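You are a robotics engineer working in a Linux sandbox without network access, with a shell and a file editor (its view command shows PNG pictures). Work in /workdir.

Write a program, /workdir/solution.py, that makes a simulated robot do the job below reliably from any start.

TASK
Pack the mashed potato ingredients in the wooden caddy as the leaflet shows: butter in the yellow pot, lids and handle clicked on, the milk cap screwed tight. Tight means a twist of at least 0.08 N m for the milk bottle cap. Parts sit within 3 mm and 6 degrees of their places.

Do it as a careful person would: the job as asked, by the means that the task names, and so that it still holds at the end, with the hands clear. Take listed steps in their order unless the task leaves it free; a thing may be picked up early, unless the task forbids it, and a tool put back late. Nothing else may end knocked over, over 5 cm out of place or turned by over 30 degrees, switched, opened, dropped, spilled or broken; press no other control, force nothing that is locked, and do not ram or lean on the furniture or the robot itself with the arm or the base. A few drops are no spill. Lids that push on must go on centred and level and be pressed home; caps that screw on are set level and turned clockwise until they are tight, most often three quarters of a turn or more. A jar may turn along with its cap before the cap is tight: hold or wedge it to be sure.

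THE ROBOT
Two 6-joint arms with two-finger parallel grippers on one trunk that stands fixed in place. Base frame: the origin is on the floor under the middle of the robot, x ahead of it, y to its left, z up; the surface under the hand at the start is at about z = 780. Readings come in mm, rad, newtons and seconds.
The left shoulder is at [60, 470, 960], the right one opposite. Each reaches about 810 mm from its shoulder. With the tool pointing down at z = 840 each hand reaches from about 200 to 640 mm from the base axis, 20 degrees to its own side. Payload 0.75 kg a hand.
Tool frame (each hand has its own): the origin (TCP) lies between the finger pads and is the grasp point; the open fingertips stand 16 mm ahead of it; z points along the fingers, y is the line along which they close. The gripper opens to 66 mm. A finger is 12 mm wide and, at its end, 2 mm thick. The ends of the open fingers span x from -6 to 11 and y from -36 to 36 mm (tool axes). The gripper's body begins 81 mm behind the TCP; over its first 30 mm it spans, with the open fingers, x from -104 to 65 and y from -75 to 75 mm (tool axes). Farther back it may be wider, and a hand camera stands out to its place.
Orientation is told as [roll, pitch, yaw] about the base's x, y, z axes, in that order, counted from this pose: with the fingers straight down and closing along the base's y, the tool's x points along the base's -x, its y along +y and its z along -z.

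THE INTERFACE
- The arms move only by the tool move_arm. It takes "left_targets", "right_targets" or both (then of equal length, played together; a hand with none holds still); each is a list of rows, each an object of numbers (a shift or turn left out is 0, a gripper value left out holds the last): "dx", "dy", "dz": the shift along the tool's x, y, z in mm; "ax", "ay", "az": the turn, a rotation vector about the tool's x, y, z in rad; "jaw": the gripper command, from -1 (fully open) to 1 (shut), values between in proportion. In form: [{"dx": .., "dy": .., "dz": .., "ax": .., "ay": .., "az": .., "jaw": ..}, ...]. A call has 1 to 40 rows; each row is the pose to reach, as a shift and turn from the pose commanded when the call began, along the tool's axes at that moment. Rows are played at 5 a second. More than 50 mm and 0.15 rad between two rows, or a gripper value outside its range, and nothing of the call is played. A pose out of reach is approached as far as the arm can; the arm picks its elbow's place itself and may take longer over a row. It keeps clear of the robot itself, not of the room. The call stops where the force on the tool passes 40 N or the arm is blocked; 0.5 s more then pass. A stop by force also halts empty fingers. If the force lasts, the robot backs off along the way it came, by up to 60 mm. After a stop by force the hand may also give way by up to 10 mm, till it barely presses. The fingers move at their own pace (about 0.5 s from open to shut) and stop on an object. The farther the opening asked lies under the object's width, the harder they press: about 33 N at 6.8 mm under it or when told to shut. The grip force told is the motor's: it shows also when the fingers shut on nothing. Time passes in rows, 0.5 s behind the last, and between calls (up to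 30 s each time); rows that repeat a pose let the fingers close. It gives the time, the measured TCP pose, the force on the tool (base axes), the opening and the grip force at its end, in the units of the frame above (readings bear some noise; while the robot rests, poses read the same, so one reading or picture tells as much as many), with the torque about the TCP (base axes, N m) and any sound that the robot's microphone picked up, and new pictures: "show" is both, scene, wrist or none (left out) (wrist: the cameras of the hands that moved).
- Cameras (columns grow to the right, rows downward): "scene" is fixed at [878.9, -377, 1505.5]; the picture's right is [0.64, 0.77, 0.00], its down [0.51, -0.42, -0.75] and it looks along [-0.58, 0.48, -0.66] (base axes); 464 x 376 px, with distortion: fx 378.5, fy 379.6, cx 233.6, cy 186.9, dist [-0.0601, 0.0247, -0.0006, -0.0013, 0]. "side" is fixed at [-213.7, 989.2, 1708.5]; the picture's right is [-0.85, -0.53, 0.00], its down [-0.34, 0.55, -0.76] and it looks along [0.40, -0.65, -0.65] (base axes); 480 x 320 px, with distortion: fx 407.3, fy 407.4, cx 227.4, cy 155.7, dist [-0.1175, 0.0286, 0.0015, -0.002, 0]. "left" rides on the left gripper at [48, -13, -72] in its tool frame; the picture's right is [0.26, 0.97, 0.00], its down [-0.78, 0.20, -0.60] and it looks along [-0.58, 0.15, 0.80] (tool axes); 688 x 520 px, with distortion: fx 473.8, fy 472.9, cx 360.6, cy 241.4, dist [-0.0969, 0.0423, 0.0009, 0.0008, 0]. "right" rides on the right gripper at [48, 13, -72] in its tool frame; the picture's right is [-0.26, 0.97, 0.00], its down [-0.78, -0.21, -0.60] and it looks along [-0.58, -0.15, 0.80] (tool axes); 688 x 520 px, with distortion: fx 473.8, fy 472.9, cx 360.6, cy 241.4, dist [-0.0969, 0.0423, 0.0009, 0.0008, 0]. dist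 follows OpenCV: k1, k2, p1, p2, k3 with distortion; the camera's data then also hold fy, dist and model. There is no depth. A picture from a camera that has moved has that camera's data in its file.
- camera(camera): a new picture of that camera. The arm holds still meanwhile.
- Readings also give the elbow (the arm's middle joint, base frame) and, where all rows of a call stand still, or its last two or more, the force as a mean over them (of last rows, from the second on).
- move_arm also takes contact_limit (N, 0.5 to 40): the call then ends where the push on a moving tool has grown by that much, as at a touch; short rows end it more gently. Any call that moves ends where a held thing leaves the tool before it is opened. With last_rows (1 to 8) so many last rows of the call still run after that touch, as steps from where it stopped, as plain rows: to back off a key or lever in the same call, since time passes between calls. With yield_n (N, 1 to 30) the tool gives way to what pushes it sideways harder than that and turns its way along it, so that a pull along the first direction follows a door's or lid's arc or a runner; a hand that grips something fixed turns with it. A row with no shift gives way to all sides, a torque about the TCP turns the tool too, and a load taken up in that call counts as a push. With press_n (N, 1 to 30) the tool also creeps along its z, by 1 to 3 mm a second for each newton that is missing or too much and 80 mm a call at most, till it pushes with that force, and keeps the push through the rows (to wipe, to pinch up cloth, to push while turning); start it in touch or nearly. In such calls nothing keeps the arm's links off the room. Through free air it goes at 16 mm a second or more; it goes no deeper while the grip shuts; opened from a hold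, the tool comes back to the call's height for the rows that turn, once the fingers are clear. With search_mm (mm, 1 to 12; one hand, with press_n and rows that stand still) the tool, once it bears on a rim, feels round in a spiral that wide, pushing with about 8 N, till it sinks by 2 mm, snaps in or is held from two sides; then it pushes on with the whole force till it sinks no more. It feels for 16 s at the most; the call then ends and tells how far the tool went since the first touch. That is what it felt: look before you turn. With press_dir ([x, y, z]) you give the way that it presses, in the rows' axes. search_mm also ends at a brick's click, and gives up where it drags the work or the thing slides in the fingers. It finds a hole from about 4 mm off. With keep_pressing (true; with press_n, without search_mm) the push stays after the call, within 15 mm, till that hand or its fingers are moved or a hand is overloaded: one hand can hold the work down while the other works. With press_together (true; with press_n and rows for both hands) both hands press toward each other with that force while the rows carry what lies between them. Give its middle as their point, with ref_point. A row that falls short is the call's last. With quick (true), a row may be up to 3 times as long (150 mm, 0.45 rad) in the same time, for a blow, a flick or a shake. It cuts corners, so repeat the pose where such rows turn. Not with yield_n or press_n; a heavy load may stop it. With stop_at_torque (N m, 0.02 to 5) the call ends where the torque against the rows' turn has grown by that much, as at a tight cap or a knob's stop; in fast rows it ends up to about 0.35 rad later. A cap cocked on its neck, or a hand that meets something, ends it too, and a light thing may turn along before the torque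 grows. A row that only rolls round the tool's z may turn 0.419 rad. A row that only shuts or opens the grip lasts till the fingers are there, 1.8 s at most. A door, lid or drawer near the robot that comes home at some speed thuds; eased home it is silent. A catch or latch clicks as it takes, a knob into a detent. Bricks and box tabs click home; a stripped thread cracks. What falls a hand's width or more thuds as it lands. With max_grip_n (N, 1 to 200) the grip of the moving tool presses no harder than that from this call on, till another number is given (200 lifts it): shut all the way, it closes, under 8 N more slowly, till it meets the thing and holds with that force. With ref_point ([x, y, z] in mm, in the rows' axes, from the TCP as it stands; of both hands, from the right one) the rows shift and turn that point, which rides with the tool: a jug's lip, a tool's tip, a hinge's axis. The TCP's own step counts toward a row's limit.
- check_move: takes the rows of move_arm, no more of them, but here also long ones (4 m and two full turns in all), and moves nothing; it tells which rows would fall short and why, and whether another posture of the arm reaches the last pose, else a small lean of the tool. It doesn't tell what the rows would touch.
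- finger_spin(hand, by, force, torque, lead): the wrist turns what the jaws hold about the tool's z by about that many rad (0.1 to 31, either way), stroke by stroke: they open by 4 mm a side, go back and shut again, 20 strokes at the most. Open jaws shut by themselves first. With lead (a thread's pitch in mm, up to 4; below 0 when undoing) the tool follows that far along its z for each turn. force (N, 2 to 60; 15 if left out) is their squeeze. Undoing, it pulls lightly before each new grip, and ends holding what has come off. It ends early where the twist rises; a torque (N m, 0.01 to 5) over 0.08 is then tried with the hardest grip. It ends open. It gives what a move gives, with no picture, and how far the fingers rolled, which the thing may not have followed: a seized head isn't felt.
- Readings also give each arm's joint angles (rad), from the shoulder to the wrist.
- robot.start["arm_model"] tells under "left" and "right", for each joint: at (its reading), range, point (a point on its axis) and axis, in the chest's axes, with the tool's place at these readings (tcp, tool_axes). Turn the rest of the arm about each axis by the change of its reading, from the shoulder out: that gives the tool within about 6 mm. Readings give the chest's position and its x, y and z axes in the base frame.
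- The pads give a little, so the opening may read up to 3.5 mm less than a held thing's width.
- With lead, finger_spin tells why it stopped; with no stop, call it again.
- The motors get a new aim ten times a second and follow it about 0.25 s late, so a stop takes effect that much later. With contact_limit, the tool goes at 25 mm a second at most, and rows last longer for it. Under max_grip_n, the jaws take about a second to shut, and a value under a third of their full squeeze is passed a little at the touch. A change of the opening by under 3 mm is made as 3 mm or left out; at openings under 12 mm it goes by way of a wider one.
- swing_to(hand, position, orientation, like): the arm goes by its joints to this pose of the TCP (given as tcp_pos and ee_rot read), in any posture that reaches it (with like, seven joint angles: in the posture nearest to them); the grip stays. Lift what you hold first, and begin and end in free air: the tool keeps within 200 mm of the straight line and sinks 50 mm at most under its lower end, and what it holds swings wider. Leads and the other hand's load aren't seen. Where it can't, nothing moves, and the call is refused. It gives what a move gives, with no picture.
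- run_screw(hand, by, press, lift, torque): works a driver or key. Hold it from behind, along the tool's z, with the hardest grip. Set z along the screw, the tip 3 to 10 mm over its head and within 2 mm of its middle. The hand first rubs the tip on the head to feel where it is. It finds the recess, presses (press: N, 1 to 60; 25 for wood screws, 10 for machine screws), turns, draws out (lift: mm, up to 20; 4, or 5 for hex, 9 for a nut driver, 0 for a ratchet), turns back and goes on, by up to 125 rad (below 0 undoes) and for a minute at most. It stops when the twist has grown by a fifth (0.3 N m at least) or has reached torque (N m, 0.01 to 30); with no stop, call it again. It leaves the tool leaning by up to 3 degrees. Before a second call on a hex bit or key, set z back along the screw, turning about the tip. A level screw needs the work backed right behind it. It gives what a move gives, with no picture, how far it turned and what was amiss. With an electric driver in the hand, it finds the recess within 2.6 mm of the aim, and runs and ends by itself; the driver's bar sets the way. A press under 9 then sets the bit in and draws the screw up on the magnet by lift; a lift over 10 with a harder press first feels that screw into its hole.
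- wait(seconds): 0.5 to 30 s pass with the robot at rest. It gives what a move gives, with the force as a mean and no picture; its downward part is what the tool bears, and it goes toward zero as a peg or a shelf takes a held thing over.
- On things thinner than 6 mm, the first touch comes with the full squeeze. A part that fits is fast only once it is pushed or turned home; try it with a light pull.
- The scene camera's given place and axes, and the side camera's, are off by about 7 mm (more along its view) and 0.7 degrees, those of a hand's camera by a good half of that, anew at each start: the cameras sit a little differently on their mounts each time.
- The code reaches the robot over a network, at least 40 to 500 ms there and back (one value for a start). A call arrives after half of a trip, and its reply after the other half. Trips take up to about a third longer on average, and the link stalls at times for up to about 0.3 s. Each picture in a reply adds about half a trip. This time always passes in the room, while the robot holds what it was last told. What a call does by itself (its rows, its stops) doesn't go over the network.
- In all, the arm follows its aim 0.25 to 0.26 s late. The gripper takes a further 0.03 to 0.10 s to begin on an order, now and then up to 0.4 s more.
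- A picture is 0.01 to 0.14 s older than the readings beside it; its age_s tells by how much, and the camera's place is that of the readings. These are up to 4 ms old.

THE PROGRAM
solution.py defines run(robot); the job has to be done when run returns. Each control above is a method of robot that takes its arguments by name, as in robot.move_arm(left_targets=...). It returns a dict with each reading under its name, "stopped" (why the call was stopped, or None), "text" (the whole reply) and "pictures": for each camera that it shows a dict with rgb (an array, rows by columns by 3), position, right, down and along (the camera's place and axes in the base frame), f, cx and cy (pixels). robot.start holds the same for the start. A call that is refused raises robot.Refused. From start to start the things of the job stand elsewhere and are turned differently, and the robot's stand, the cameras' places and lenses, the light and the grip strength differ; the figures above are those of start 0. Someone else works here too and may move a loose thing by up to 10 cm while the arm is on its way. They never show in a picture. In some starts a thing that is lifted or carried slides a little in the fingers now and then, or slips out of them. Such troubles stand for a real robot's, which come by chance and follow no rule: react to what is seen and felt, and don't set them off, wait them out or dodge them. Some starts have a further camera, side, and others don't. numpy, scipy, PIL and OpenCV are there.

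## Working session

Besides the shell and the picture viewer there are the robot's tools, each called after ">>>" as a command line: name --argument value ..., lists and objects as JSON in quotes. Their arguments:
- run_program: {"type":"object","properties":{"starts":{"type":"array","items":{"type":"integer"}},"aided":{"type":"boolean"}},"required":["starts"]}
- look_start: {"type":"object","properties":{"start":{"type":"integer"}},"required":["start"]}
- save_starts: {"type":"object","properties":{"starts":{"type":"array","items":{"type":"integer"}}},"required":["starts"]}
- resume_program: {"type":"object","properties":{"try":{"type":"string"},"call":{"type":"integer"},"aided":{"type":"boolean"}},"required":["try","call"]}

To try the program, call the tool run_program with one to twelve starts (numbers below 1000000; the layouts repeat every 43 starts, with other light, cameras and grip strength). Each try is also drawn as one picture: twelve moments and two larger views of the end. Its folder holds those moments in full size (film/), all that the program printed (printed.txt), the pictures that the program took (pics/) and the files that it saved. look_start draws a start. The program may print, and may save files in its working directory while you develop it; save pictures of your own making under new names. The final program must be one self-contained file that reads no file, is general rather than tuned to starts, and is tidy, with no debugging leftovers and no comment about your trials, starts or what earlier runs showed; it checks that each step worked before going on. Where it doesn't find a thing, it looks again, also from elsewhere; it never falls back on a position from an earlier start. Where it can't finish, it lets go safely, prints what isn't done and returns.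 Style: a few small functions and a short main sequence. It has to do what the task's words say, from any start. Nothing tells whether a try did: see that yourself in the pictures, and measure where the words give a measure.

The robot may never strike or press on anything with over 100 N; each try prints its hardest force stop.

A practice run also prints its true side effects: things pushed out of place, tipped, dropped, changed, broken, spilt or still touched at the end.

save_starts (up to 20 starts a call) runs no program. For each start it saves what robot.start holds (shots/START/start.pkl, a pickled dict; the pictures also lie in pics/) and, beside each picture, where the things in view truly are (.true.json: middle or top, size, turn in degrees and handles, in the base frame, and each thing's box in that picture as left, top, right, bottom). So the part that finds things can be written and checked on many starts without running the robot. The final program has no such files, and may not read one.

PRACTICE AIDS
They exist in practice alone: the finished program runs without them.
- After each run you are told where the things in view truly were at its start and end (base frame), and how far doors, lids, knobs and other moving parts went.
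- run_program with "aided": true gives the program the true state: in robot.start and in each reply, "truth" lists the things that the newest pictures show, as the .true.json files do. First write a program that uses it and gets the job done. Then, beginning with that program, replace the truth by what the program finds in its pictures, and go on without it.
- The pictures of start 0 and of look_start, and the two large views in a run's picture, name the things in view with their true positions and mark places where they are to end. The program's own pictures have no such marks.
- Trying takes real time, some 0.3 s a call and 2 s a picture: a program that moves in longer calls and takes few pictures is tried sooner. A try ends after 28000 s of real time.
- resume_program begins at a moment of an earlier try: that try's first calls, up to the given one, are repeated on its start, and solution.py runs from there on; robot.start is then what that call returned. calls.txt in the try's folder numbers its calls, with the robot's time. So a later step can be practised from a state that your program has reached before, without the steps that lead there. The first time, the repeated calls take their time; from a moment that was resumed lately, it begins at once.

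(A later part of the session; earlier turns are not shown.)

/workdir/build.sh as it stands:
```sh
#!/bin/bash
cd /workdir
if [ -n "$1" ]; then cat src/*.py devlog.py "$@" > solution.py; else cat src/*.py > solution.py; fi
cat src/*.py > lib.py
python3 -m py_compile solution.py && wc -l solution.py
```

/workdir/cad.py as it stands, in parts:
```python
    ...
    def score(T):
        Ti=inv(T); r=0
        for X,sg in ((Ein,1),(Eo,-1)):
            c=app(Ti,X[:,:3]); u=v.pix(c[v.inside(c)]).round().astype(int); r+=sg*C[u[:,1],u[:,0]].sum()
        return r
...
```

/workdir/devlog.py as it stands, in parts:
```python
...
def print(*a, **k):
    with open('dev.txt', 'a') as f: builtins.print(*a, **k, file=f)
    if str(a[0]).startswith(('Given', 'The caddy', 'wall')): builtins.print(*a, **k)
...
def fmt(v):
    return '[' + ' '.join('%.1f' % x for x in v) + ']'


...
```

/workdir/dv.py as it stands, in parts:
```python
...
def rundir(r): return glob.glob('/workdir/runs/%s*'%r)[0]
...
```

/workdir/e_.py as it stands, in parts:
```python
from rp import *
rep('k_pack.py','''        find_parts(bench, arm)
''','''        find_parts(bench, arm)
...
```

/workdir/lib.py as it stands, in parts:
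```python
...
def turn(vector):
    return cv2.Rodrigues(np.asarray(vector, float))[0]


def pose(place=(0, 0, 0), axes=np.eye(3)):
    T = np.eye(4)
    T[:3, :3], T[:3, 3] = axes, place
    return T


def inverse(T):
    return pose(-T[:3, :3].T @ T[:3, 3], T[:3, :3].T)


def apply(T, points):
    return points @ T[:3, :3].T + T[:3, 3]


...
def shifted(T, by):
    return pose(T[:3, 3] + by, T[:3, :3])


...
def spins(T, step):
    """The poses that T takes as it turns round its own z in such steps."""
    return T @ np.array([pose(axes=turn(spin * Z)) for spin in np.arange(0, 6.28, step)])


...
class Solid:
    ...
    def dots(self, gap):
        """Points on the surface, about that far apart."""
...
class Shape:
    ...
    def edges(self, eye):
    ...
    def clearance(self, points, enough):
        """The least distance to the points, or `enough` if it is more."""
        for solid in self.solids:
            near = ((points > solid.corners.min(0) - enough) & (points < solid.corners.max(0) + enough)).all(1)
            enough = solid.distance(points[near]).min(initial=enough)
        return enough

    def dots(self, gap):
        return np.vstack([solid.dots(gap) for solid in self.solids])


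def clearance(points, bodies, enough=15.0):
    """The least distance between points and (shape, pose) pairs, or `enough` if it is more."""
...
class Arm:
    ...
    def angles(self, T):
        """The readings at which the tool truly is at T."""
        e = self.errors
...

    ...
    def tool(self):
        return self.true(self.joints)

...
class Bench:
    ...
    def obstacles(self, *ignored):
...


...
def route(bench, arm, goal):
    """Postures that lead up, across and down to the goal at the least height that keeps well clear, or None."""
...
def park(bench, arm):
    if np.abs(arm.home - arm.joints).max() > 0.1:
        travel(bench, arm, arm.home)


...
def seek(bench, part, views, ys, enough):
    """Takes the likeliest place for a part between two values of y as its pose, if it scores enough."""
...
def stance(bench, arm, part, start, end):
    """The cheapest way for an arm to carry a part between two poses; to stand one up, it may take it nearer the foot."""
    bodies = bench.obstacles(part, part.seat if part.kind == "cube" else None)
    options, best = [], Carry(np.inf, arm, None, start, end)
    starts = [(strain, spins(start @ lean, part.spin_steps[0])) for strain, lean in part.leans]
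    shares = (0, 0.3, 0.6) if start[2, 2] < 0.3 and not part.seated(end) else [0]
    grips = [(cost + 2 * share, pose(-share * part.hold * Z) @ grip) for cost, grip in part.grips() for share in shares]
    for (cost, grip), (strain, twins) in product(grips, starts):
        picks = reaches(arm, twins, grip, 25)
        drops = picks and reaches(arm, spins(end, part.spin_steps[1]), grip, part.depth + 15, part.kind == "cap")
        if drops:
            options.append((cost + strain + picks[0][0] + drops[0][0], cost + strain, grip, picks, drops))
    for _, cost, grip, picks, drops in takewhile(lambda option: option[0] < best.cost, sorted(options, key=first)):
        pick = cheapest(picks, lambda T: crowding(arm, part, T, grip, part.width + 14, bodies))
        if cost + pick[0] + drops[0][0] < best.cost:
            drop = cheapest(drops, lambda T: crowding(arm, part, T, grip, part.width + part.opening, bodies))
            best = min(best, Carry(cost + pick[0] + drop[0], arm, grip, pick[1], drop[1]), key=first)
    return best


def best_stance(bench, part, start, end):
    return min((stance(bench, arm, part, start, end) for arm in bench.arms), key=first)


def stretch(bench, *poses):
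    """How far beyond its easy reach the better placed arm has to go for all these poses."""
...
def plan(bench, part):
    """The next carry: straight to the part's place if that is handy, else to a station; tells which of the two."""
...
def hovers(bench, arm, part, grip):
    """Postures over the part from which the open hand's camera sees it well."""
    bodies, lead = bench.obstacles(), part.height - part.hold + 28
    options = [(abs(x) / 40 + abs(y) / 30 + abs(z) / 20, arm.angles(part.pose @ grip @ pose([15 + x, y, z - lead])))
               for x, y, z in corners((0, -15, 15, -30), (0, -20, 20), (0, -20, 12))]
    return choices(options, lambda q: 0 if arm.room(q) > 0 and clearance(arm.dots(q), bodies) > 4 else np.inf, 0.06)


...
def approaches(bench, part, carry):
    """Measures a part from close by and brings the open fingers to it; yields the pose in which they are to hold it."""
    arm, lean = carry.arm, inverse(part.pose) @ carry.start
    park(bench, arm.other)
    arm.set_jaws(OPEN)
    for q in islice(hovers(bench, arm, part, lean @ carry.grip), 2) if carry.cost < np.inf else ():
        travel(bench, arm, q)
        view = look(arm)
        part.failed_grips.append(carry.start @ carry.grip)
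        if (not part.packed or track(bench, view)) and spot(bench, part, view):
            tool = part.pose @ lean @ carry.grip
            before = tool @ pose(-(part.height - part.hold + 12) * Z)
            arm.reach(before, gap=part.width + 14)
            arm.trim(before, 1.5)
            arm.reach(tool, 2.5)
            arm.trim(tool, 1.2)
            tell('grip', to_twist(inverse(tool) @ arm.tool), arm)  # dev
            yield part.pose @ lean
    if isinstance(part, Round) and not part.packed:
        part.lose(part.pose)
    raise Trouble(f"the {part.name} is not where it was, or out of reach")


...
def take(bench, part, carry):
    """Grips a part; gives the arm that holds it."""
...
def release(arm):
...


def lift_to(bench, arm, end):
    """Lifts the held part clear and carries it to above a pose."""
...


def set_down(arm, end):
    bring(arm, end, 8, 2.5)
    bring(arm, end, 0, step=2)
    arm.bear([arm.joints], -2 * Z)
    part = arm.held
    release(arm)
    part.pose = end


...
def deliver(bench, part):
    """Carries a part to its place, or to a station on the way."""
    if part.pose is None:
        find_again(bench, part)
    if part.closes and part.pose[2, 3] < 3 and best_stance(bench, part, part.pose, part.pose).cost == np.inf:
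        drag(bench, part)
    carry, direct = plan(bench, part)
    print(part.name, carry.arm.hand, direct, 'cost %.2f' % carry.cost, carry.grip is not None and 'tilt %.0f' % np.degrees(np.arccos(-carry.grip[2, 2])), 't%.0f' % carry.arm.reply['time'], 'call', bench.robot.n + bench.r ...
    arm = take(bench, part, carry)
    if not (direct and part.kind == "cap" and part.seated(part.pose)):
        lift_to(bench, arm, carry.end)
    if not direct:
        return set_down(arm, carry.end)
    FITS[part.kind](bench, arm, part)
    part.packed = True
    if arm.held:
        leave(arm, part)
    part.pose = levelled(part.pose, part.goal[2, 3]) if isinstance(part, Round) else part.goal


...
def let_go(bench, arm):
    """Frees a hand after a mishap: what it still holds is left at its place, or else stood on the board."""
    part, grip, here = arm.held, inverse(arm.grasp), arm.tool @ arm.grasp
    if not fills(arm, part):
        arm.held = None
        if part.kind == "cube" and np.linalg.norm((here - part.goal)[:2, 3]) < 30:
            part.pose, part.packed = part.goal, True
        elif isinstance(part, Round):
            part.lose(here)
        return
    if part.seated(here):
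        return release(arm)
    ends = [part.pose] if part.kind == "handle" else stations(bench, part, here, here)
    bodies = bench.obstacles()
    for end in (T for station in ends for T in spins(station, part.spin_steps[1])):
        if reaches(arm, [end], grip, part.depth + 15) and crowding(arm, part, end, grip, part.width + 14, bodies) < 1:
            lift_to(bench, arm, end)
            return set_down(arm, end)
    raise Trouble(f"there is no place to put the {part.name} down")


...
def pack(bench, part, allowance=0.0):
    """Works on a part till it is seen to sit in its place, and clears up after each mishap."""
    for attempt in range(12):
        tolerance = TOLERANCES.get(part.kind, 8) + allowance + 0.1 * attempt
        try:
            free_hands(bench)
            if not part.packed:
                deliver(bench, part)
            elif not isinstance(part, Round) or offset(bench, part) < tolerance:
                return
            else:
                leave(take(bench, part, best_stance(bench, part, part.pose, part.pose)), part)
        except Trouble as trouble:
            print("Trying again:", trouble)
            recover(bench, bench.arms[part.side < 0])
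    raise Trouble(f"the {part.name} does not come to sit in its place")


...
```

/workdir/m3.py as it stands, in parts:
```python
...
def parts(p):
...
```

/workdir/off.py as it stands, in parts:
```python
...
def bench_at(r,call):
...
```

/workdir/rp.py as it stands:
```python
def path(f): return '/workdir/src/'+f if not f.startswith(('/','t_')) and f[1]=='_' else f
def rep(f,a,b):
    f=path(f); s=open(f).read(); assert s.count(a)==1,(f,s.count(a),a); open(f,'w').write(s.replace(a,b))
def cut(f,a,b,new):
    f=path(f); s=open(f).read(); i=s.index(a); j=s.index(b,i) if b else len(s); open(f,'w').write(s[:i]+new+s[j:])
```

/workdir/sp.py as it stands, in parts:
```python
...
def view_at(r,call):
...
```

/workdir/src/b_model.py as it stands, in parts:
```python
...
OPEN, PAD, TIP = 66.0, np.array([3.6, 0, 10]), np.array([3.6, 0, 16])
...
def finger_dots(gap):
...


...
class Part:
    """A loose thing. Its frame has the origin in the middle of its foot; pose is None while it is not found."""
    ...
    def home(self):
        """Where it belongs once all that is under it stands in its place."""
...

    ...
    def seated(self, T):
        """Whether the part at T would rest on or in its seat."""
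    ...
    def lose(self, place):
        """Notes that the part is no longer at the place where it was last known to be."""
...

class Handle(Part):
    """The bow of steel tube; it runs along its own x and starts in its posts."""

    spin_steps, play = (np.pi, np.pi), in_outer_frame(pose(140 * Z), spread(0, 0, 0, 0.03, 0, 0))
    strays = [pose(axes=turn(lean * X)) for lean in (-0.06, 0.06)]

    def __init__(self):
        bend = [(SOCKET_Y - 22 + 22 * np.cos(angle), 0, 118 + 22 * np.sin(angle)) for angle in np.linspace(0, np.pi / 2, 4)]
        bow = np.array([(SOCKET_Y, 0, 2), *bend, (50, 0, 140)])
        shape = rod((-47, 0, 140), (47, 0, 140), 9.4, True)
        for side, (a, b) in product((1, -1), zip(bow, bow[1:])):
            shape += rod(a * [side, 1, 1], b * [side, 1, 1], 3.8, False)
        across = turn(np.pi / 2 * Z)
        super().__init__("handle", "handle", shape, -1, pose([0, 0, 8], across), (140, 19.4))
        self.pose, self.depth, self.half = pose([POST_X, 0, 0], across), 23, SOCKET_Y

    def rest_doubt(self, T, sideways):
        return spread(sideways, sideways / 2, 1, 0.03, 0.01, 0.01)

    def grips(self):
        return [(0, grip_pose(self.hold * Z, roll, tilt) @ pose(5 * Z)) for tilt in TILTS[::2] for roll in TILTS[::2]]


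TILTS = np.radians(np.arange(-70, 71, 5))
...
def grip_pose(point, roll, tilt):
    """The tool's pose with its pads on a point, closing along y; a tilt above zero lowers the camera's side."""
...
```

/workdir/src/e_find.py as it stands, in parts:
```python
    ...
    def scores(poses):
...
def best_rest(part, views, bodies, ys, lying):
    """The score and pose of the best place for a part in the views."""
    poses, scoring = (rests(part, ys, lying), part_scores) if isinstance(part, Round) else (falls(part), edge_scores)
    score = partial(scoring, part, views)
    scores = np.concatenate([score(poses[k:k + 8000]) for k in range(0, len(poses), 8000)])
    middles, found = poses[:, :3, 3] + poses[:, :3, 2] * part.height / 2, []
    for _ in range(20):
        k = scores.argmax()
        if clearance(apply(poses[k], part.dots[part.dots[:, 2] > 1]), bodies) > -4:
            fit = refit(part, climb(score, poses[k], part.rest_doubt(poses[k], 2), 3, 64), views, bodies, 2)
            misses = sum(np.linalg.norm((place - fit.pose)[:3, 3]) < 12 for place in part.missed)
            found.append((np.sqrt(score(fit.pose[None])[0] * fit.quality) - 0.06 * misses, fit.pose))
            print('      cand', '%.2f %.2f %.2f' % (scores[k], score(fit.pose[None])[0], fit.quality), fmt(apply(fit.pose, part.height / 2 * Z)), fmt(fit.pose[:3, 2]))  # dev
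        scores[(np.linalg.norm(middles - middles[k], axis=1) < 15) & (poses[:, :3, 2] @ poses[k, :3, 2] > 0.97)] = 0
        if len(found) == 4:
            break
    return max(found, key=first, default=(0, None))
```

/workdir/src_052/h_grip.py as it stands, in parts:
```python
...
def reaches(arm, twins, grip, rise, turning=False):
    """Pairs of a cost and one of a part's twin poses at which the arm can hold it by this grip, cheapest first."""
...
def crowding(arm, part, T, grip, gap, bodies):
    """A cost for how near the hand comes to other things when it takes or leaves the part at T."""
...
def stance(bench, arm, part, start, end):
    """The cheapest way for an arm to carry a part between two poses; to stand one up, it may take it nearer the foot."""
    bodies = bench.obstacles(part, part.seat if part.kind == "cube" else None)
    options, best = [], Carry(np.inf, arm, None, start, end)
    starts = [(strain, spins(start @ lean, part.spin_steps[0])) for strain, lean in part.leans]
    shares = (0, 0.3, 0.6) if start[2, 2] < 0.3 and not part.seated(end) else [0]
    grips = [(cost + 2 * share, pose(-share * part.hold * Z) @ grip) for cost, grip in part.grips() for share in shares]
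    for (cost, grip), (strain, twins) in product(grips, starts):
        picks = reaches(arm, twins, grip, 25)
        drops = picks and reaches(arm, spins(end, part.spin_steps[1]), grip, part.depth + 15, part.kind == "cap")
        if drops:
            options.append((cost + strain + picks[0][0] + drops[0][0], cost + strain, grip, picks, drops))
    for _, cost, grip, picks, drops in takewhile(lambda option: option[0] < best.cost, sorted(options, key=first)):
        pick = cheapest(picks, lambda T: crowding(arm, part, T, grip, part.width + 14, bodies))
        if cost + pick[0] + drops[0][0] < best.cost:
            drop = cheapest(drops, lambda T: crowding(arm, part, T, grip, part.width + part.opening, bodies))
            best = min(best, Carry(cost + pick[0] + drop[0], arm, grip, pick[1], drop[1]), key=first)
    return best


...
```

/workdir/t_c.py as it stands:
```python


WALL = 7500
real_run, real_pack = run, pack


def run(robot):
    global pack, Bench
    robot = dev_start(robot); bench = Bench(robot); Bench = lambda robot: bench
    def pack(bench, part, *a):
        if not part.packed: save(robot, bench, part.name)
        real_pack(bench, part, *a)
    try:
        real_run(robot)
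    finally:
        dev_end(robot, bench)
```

```bash
cd /workdir && python3 - <<'EOF'
from rp import *
rep('e_find.py','if len(found) == 4:','if len(found) == 6:')
rep('e_find.py','''            print('      cand', '%.2f %.2f %.2f' % (scores[k], score(fit.pose[None])[0], fit.quality), fmt(apply(fit.pose, part.height / 2 * Z)), fmt(fit.pose[:3, 2]))  # dev
''','''            isinstance(part, Round) or print('      cand', '%.2f %.2f %.2f' % (scores[k], score(fit.pose[None])[0], fit.quality), fmt(apply(fit.pose, part.height / 2 * Z)), fmt(fit.pose[:3, 2]))  # dev
''')
rep('b_model.py','''class Handle(Part):''','''class Plank(Divider):
    """A divider that has fallen over and is taken by its edges."""

    leans = Part.leans

    def __init__(self, divider):
        vars(self).update(vars(divider), kind="plank", width=divider.height, hold=divider.height)

    def grips(self):
        spots = [side * x for side in (1, -1) for x in range(self.half - 10, 15, -15) if abs(x - max(self.slots)) > 12]
        return [(3 * abs(roll) + back / 5 - abs(x) / self.half + 1,
                 grip_pose([x, 0, self.height / 2], side * np.pi / 2 + roll, tilt) @ pose(-back * Z))
                for x, side, roll, tilt, back in product(spots, (1, -1), TILTS[11:18], TILTS[8:21:3], (1, 4, 6))]


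class Handle(Part):''')
rep('h_grip.py','''    bodies = bench.obstacles(part, part.seat if part.kind == "cube" else None)
''','''    bodies = bench.obstacles(part, part.seat if part.kind == "cube" else None)
    giver = arm.other.bodies if arm.other.held else []
''')
rep('h_grip.py','part.width + 14, bodies))','part.width + 14, bodies + giver))')
rep('h_grip.py','for arm in bench.arms), key=first)\n\n\ndef stretch','for arm in bench.arms if not arm.held), key=first)\n\n\ndef stretch')
rep('i_carry.py','bodies, lead = bench.obstacles(), part.height','bodies, lead = bench.obstacles() + arm.other.bodies, part.height')
rep('f_move.py','''    if np.abs(arm.home - arm.joints).max() > 0.1:
''','''    if np.abs(arm.home - arm.joints).max() > 0.1 and not arm.held:
''')
rep('i_carry.py','''    if isinstance(part, Round) and not part.packed:
        part.lose''','''    if not part.packed:
        part.lose''')
rep('i_carry.py','''def set_down(arm, end):''','''def hand_over(bench, part):
    """Picks a fallen divider up and holds it out till the other hand has taken it; gives that hand's plan."""
    plank, fallen, part.pose = Plank(part), part.pose, None
    middle = sum(arm.base[:3, 3] for arm in bench.arms) / 2 + (280, 0, -30)
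    offers = [stance(bench, arm, plank, fallen, pose(middle, turn(arm.side * np.pi / 4 * X))) for arm in bench.arms]
    try:
        offer = min(offers, key=first)
        print('offer', offer.arm.hand, '%.2f' % offer.cost, offer.grip is not None and offer.grip.round(2).tolist())  # dev
        lift_to(bench, take(bench, plank, offer), offer.end)
        part.pose = offer.arm.tool @ offer.arm.grasp
        carry, direct = plan(bench, part)
        take(bench, part, carry)
    finally:
        part.lose(fallen)
    release(offer.arm)
    park(bench, offer.arm)
    return carry, direct


def set_down(arm, end):''')
cut('k_pack.py','''    carry, direct = plan(bench, part)
''','''    if not (direct and''','''    if part.kind == "divider" and part.pose[2, 2] < 0.75:
        carry, direct = hand_over(bench, part)
    else:
        carry, direct = plan(bench, part)
        take(bench, part, carry)
    arm = carry.arm
    print(part.name, carry.arm.hand, direct, 'cost %.2f' % carry.cost, carry.grip is not None and 'tilt %.0f' % np.degrees(np.arccos(-carry.grip[2, 2])), 't%.0f' % carry.arm.reply['time'], 'call', bench.robot.n + bench.robot.n0)  # dev
''')
rep('k_pack.py','''        elif isinstance(part, Round):
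            part.lose(here)''','''        else:
            part.lose(here)''')
rep('k_pack.py','if part.kind == "handle" else stations','if part.kind in ("handle", "plank") else stations')
EOF
grep -n 'park(' src/*.py; ./build.sh t_c.py
cat > f3.py <<'EOF'
from sp import *
import lib,time
lib.fmt=lambda v: np.round(v,1)
lib.print=lambda *a: None
def test(b,part,label):
    t=time.time()
    plank, fallen, part.pose = Plank(part), part.pose, None
    middle = sum(arm.base[:3, 3] for arm in b.arms) / 2 + (280, 0, -30)
    offers = [stance(b, arm, plank, fallen, pose(middle, turn(arm.side * np.pi / 4 * X))) for arm in b.arms]
    o=min(offers,key=first)
    if o.grip is None: print(label,'NO OFFER'); part.pose=fallen; return
    a=o.arm; tool=o.start@o.grip
    print(label,a.hand,'%.2f'%o.cost,'pad',apply(o.grip,PAD).round(1),'toolz',tool[:3,2].round(2),'tips z %.1f'%apply(tool,finger_dots(52))[:,2].min(),'hovers',len(list(islice(hovers(b,a,plank,inverse(fallen)@tool),2))),end=' ')
    a.held,a.grasp,a.gap=plank,inverse(o.grip),37; a.joints=a.angles(shifted(tool,32*Z))
    q=a.angles(shifted(o.end,(plank.depth+15)*Z)@o.grip); print('route',route(b,a,q) is not None,end=' '); a.joints=q
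    part.pose=a.tool@a.grasp
    c,d=plan(b,part)
    if c.grip is not None:
        H=list(islice(hovers(b,c.arm,part,inverse(part.pose)@c.start@c.grip),2))
        print('| taker %.2f'%c.cost,d,'pad',apply(inverse(part.pose)@c.start@c.grip,PAD).round(),'vs',apply(inverse(a.grasp),PAD).round(),'hovers',len(H),H and route(b,c.arm,H[0]) is not None,'clear %.0f'%clearance(c.arm.dots(c.arm.angles(c.start@c.grip)),a.bodies,100),'%.0fs'%(time.time()-t))
    else: print('NO TAKER')
    a.held=None; a.joints=a.home.copy(); part.pose=fallen
if __name__=='__main__':
  for s in (77,49,59,64):
    r='051_start%d'%s; cks=sorted(int(f[:-4].split('_')[-1]) for f in glob.glob(rundir(r)+'/ck_drop*'))
    for k,c in enumerate(cks):
        b=bench_at(r,c); part=b.parts[k]
        if k: b.parts[0].pose=found
        out=[o_ for o_ in b.views if o_['call']>c][:3]; V=[view_at(r,o_['call'])[0] for o_ in out]
        part.lose(shifted(part.pose,30*Z))
        ok=seek(b,part,V,(0,0),0.3); found=part.pose
        if k: b.parts[0].pose=b.parts[0].goal
        for a in b.arms: a.joints=a.home.copy(); a.gap=66
        if found[2,2]<0.75: test(b,part,'%d %d'%(s,k))
EOF
python3 f3.py
```

```text
src/f_move.py:101:def park(bench, arm):
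src/g_survey.py:13:    park(bench, arm.other)
src/i_carry.py:38:    park(bench, arm.other)
src/i_carry.py:130:    park(bench, offer.arm)
src/j_fit.py:128:    park(bench, arm.other)
src/k_pack.py:48:            park(bench, arm.other)
src/k_pack.py:134:        park(bench, arm)
src/k_pack.py:144:            park(bench, arm)
2182 solution.py
77 0 right 1.38 pad [-98.   -1.   19.1] toolz [ 0.19 -0.   -0.98] tips z 4.5 hovers 2 route True | taker 1.13 True pad [10.  0. 29.] vs [-98.  -1.  19.] hovers 2 True clear 26 4s
77 1 right 2.83 pad [16.  -1.  18.7] toolz [ 0.2  -0.01 -0.98] tips z -0.4 hovers 2 route True | taker 0.86 True pad [-20.  -0.  29.] vs [16. -1. 19.] hovers 2 True clear 9 4s
49 0 NO OFFER
49 1 right 3.03 pad [-15.7  -1.    7.5] toolz [ 0.33 -0.27 -0.91] tips z 1.0 hovers 2 route True | taker 1.09 True pad [20. -0. 29.] vs [-16.  -1.   7.] hovers 2 True clear -4 4s
59 0 right 1.24 pad [-97.7  -1.   18.9] toolz [ 0.01 -0.26 -0.97] tips z 7.6 hovers 2 route True | taker 1.63 True pad [20.  0. 29.] vs [-98.  -1.  19.] hovers 2 True clear 13 5s
59 1 right 2.36 pad [-60.7  -1.    7.5] toolz [ 0.25 -0.26 -0.93] tips z 0.6 hovers 2 route True | taker 1.42 True pad [20.  0. 29.] vs [-61.  -1.   7.] hovers 2 True clear 25 4s
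64 0 right 1.29 pad [-98.  -1.  19.] toolz [ 0.08 -0.   -1.  ] tips z 6.8 hovers 2 route True | taker 0.67 True pad [ 0. -0. 29.] vs [-98.  -1.  19.] hovers 2 True clear 28 6s
```

```bash
cd /workdir && python3 - <<'EOF'
from rp import *
rep('h_grip.py','if start[2, 2] < 0.3 and not part.seated(end) else [0]','if isinstance(part, Round) and start[2, 2] < 0.3 and not part.seated(end) else [0]')
rep('b_model.py','range(self.half - 10, 15, -15) if abs(x - max(self.slots)) > 12]','range(self.half - 7, 30, -10) if abs(x - max(self.slots)) > 12]')
EOF
./build.sh t_c.py; cat > f4.py <<'EOF'
from f3 import *
r='051_start49'; c=79; b=bench_at(r,c); part=b.parts[0]
out=[o_ for o_ in b.views if o_['call']>c][:3]; V=[view_at(r,o_['call'])[0] for o_ in out]
part.lose(shifted(part.pose,30*Z)); seek(b,part,V,(0,0),0.3); T=part.pose; print(T)
plank=Plank(part); part.pose=None; arm=b.arms[1]
middle = sum(arm.base[:3, 3] for arm in b.arms) / 2 + (280, 0, -30); end=pose(middle, turn(arm.side * np.pi / 4 * X))
print([(p.name,p.pose[:3,3].round()) for p in b.parts if p.pose is not None and p.side<0])
n=[0]*4
for cost,g in plank.grips():
    p=reaches(arm,spins(T,np.pi),g,25)
    if not p: continue
    n[0]+=1
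    d=reaches(arm,spins(end,np.pi),g,53); n[1]+=bool(d)
    cr=crowding(arm,plank,p[0][1],g,52,b.obstacles()); n[2]+=cr<np.inf
    n[3]+=bool(d) and cr<np.inf
    if cr<np.inf: print(cost,(p[0][1]@g)[:3].round(2).tolist(),bool(d),cr)
print(n)
EOF
python3 f4.py | tail -30
```

```text
2182 solution.py
[[   0.     -0.48   -0.87  132.89]
 [   1.     -0.01    0.01 -281.15]
 [  -0.01   -0.87    0.48    3.45]
 [   0.      0.      0.      1.  ]]
[('left short divider', array([  52., -280.,    0.])), ('right short divider', array([  98., -280.,    0.])), ('milk bottle', array([ -55., -195.,    0.])), ('milk cap', array([ -70., -265.,    0.])), ('salt', array([ -10., -320.,    1.])), ('pepper', array([ -10., -382.,    1.])), ('salt top', array([  66., -457.,  -11.])), ('pepper top', array([ -94., -485.,  -11.])), ('handle', array([145.,   0.,   0.]))]
[1283, 991, 0, 0]
```

```bash
cd /workdir && python3 - <<'EOF'
from rp import *
rep('b_model.py','TILTS[11:18], TILTS[8:21:3]','TILTS[9:20], TILTS[8:21:3]')
EOF
./build.sh t_c.py; python3 f3.py
```

```text
2182 solution.py
77 0 right 1.35 pad [-101.    -1.    19.1] toolz [ 0.19 -0.   -0.98] tips z 4.5 hovers 2 route True | taker 1.13 True pad [10.  0. 29.] vs [-101.   -1.   19.] hovers 2 True clear 26 3s
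77 1 NO OFFER
49 0 right 1.80 pad [-101.    -0.9   19.2] toolz [-0.16 -0.01 -0.99] tips z 4.7 hovers 2 route True | taker 1.17 True pad [10. -0. 29.] vs [-101.   -1.   19.] hovers 2 True clear 17 3s
49 1 NO OFFER
59 0 right 1.20 pad [-100.7   -1.    18.9] toolz [ 0.01 -0.26 -0.97] tips z 7.6 hovers 2 route True | taker 1.63 True pad [20.  0. 29.] vs [-101.   -1.   19.] hovers 2 True clear 15 3s
59 1 right 2.52 pad [-34.   -1.   18.7] toolz [ 0.18 -0.   -0.98] tips z -0.1 hovers 2 route True | taker 1.42 True pad [20.  0. 29.] vs [-34.  -1.  19.] hovers 2 True clear 27 2s
64 0 right 1.27 pad [-101.    -1.    19.1] toolz [ 0.17 -0.   -0.99] tips z 4.4 hovers 2 route True | taker 0.67 True pad [ 0. -0. 29.] vs [-101.   -1.   19.] hovers 2 True clear 25 5s
```

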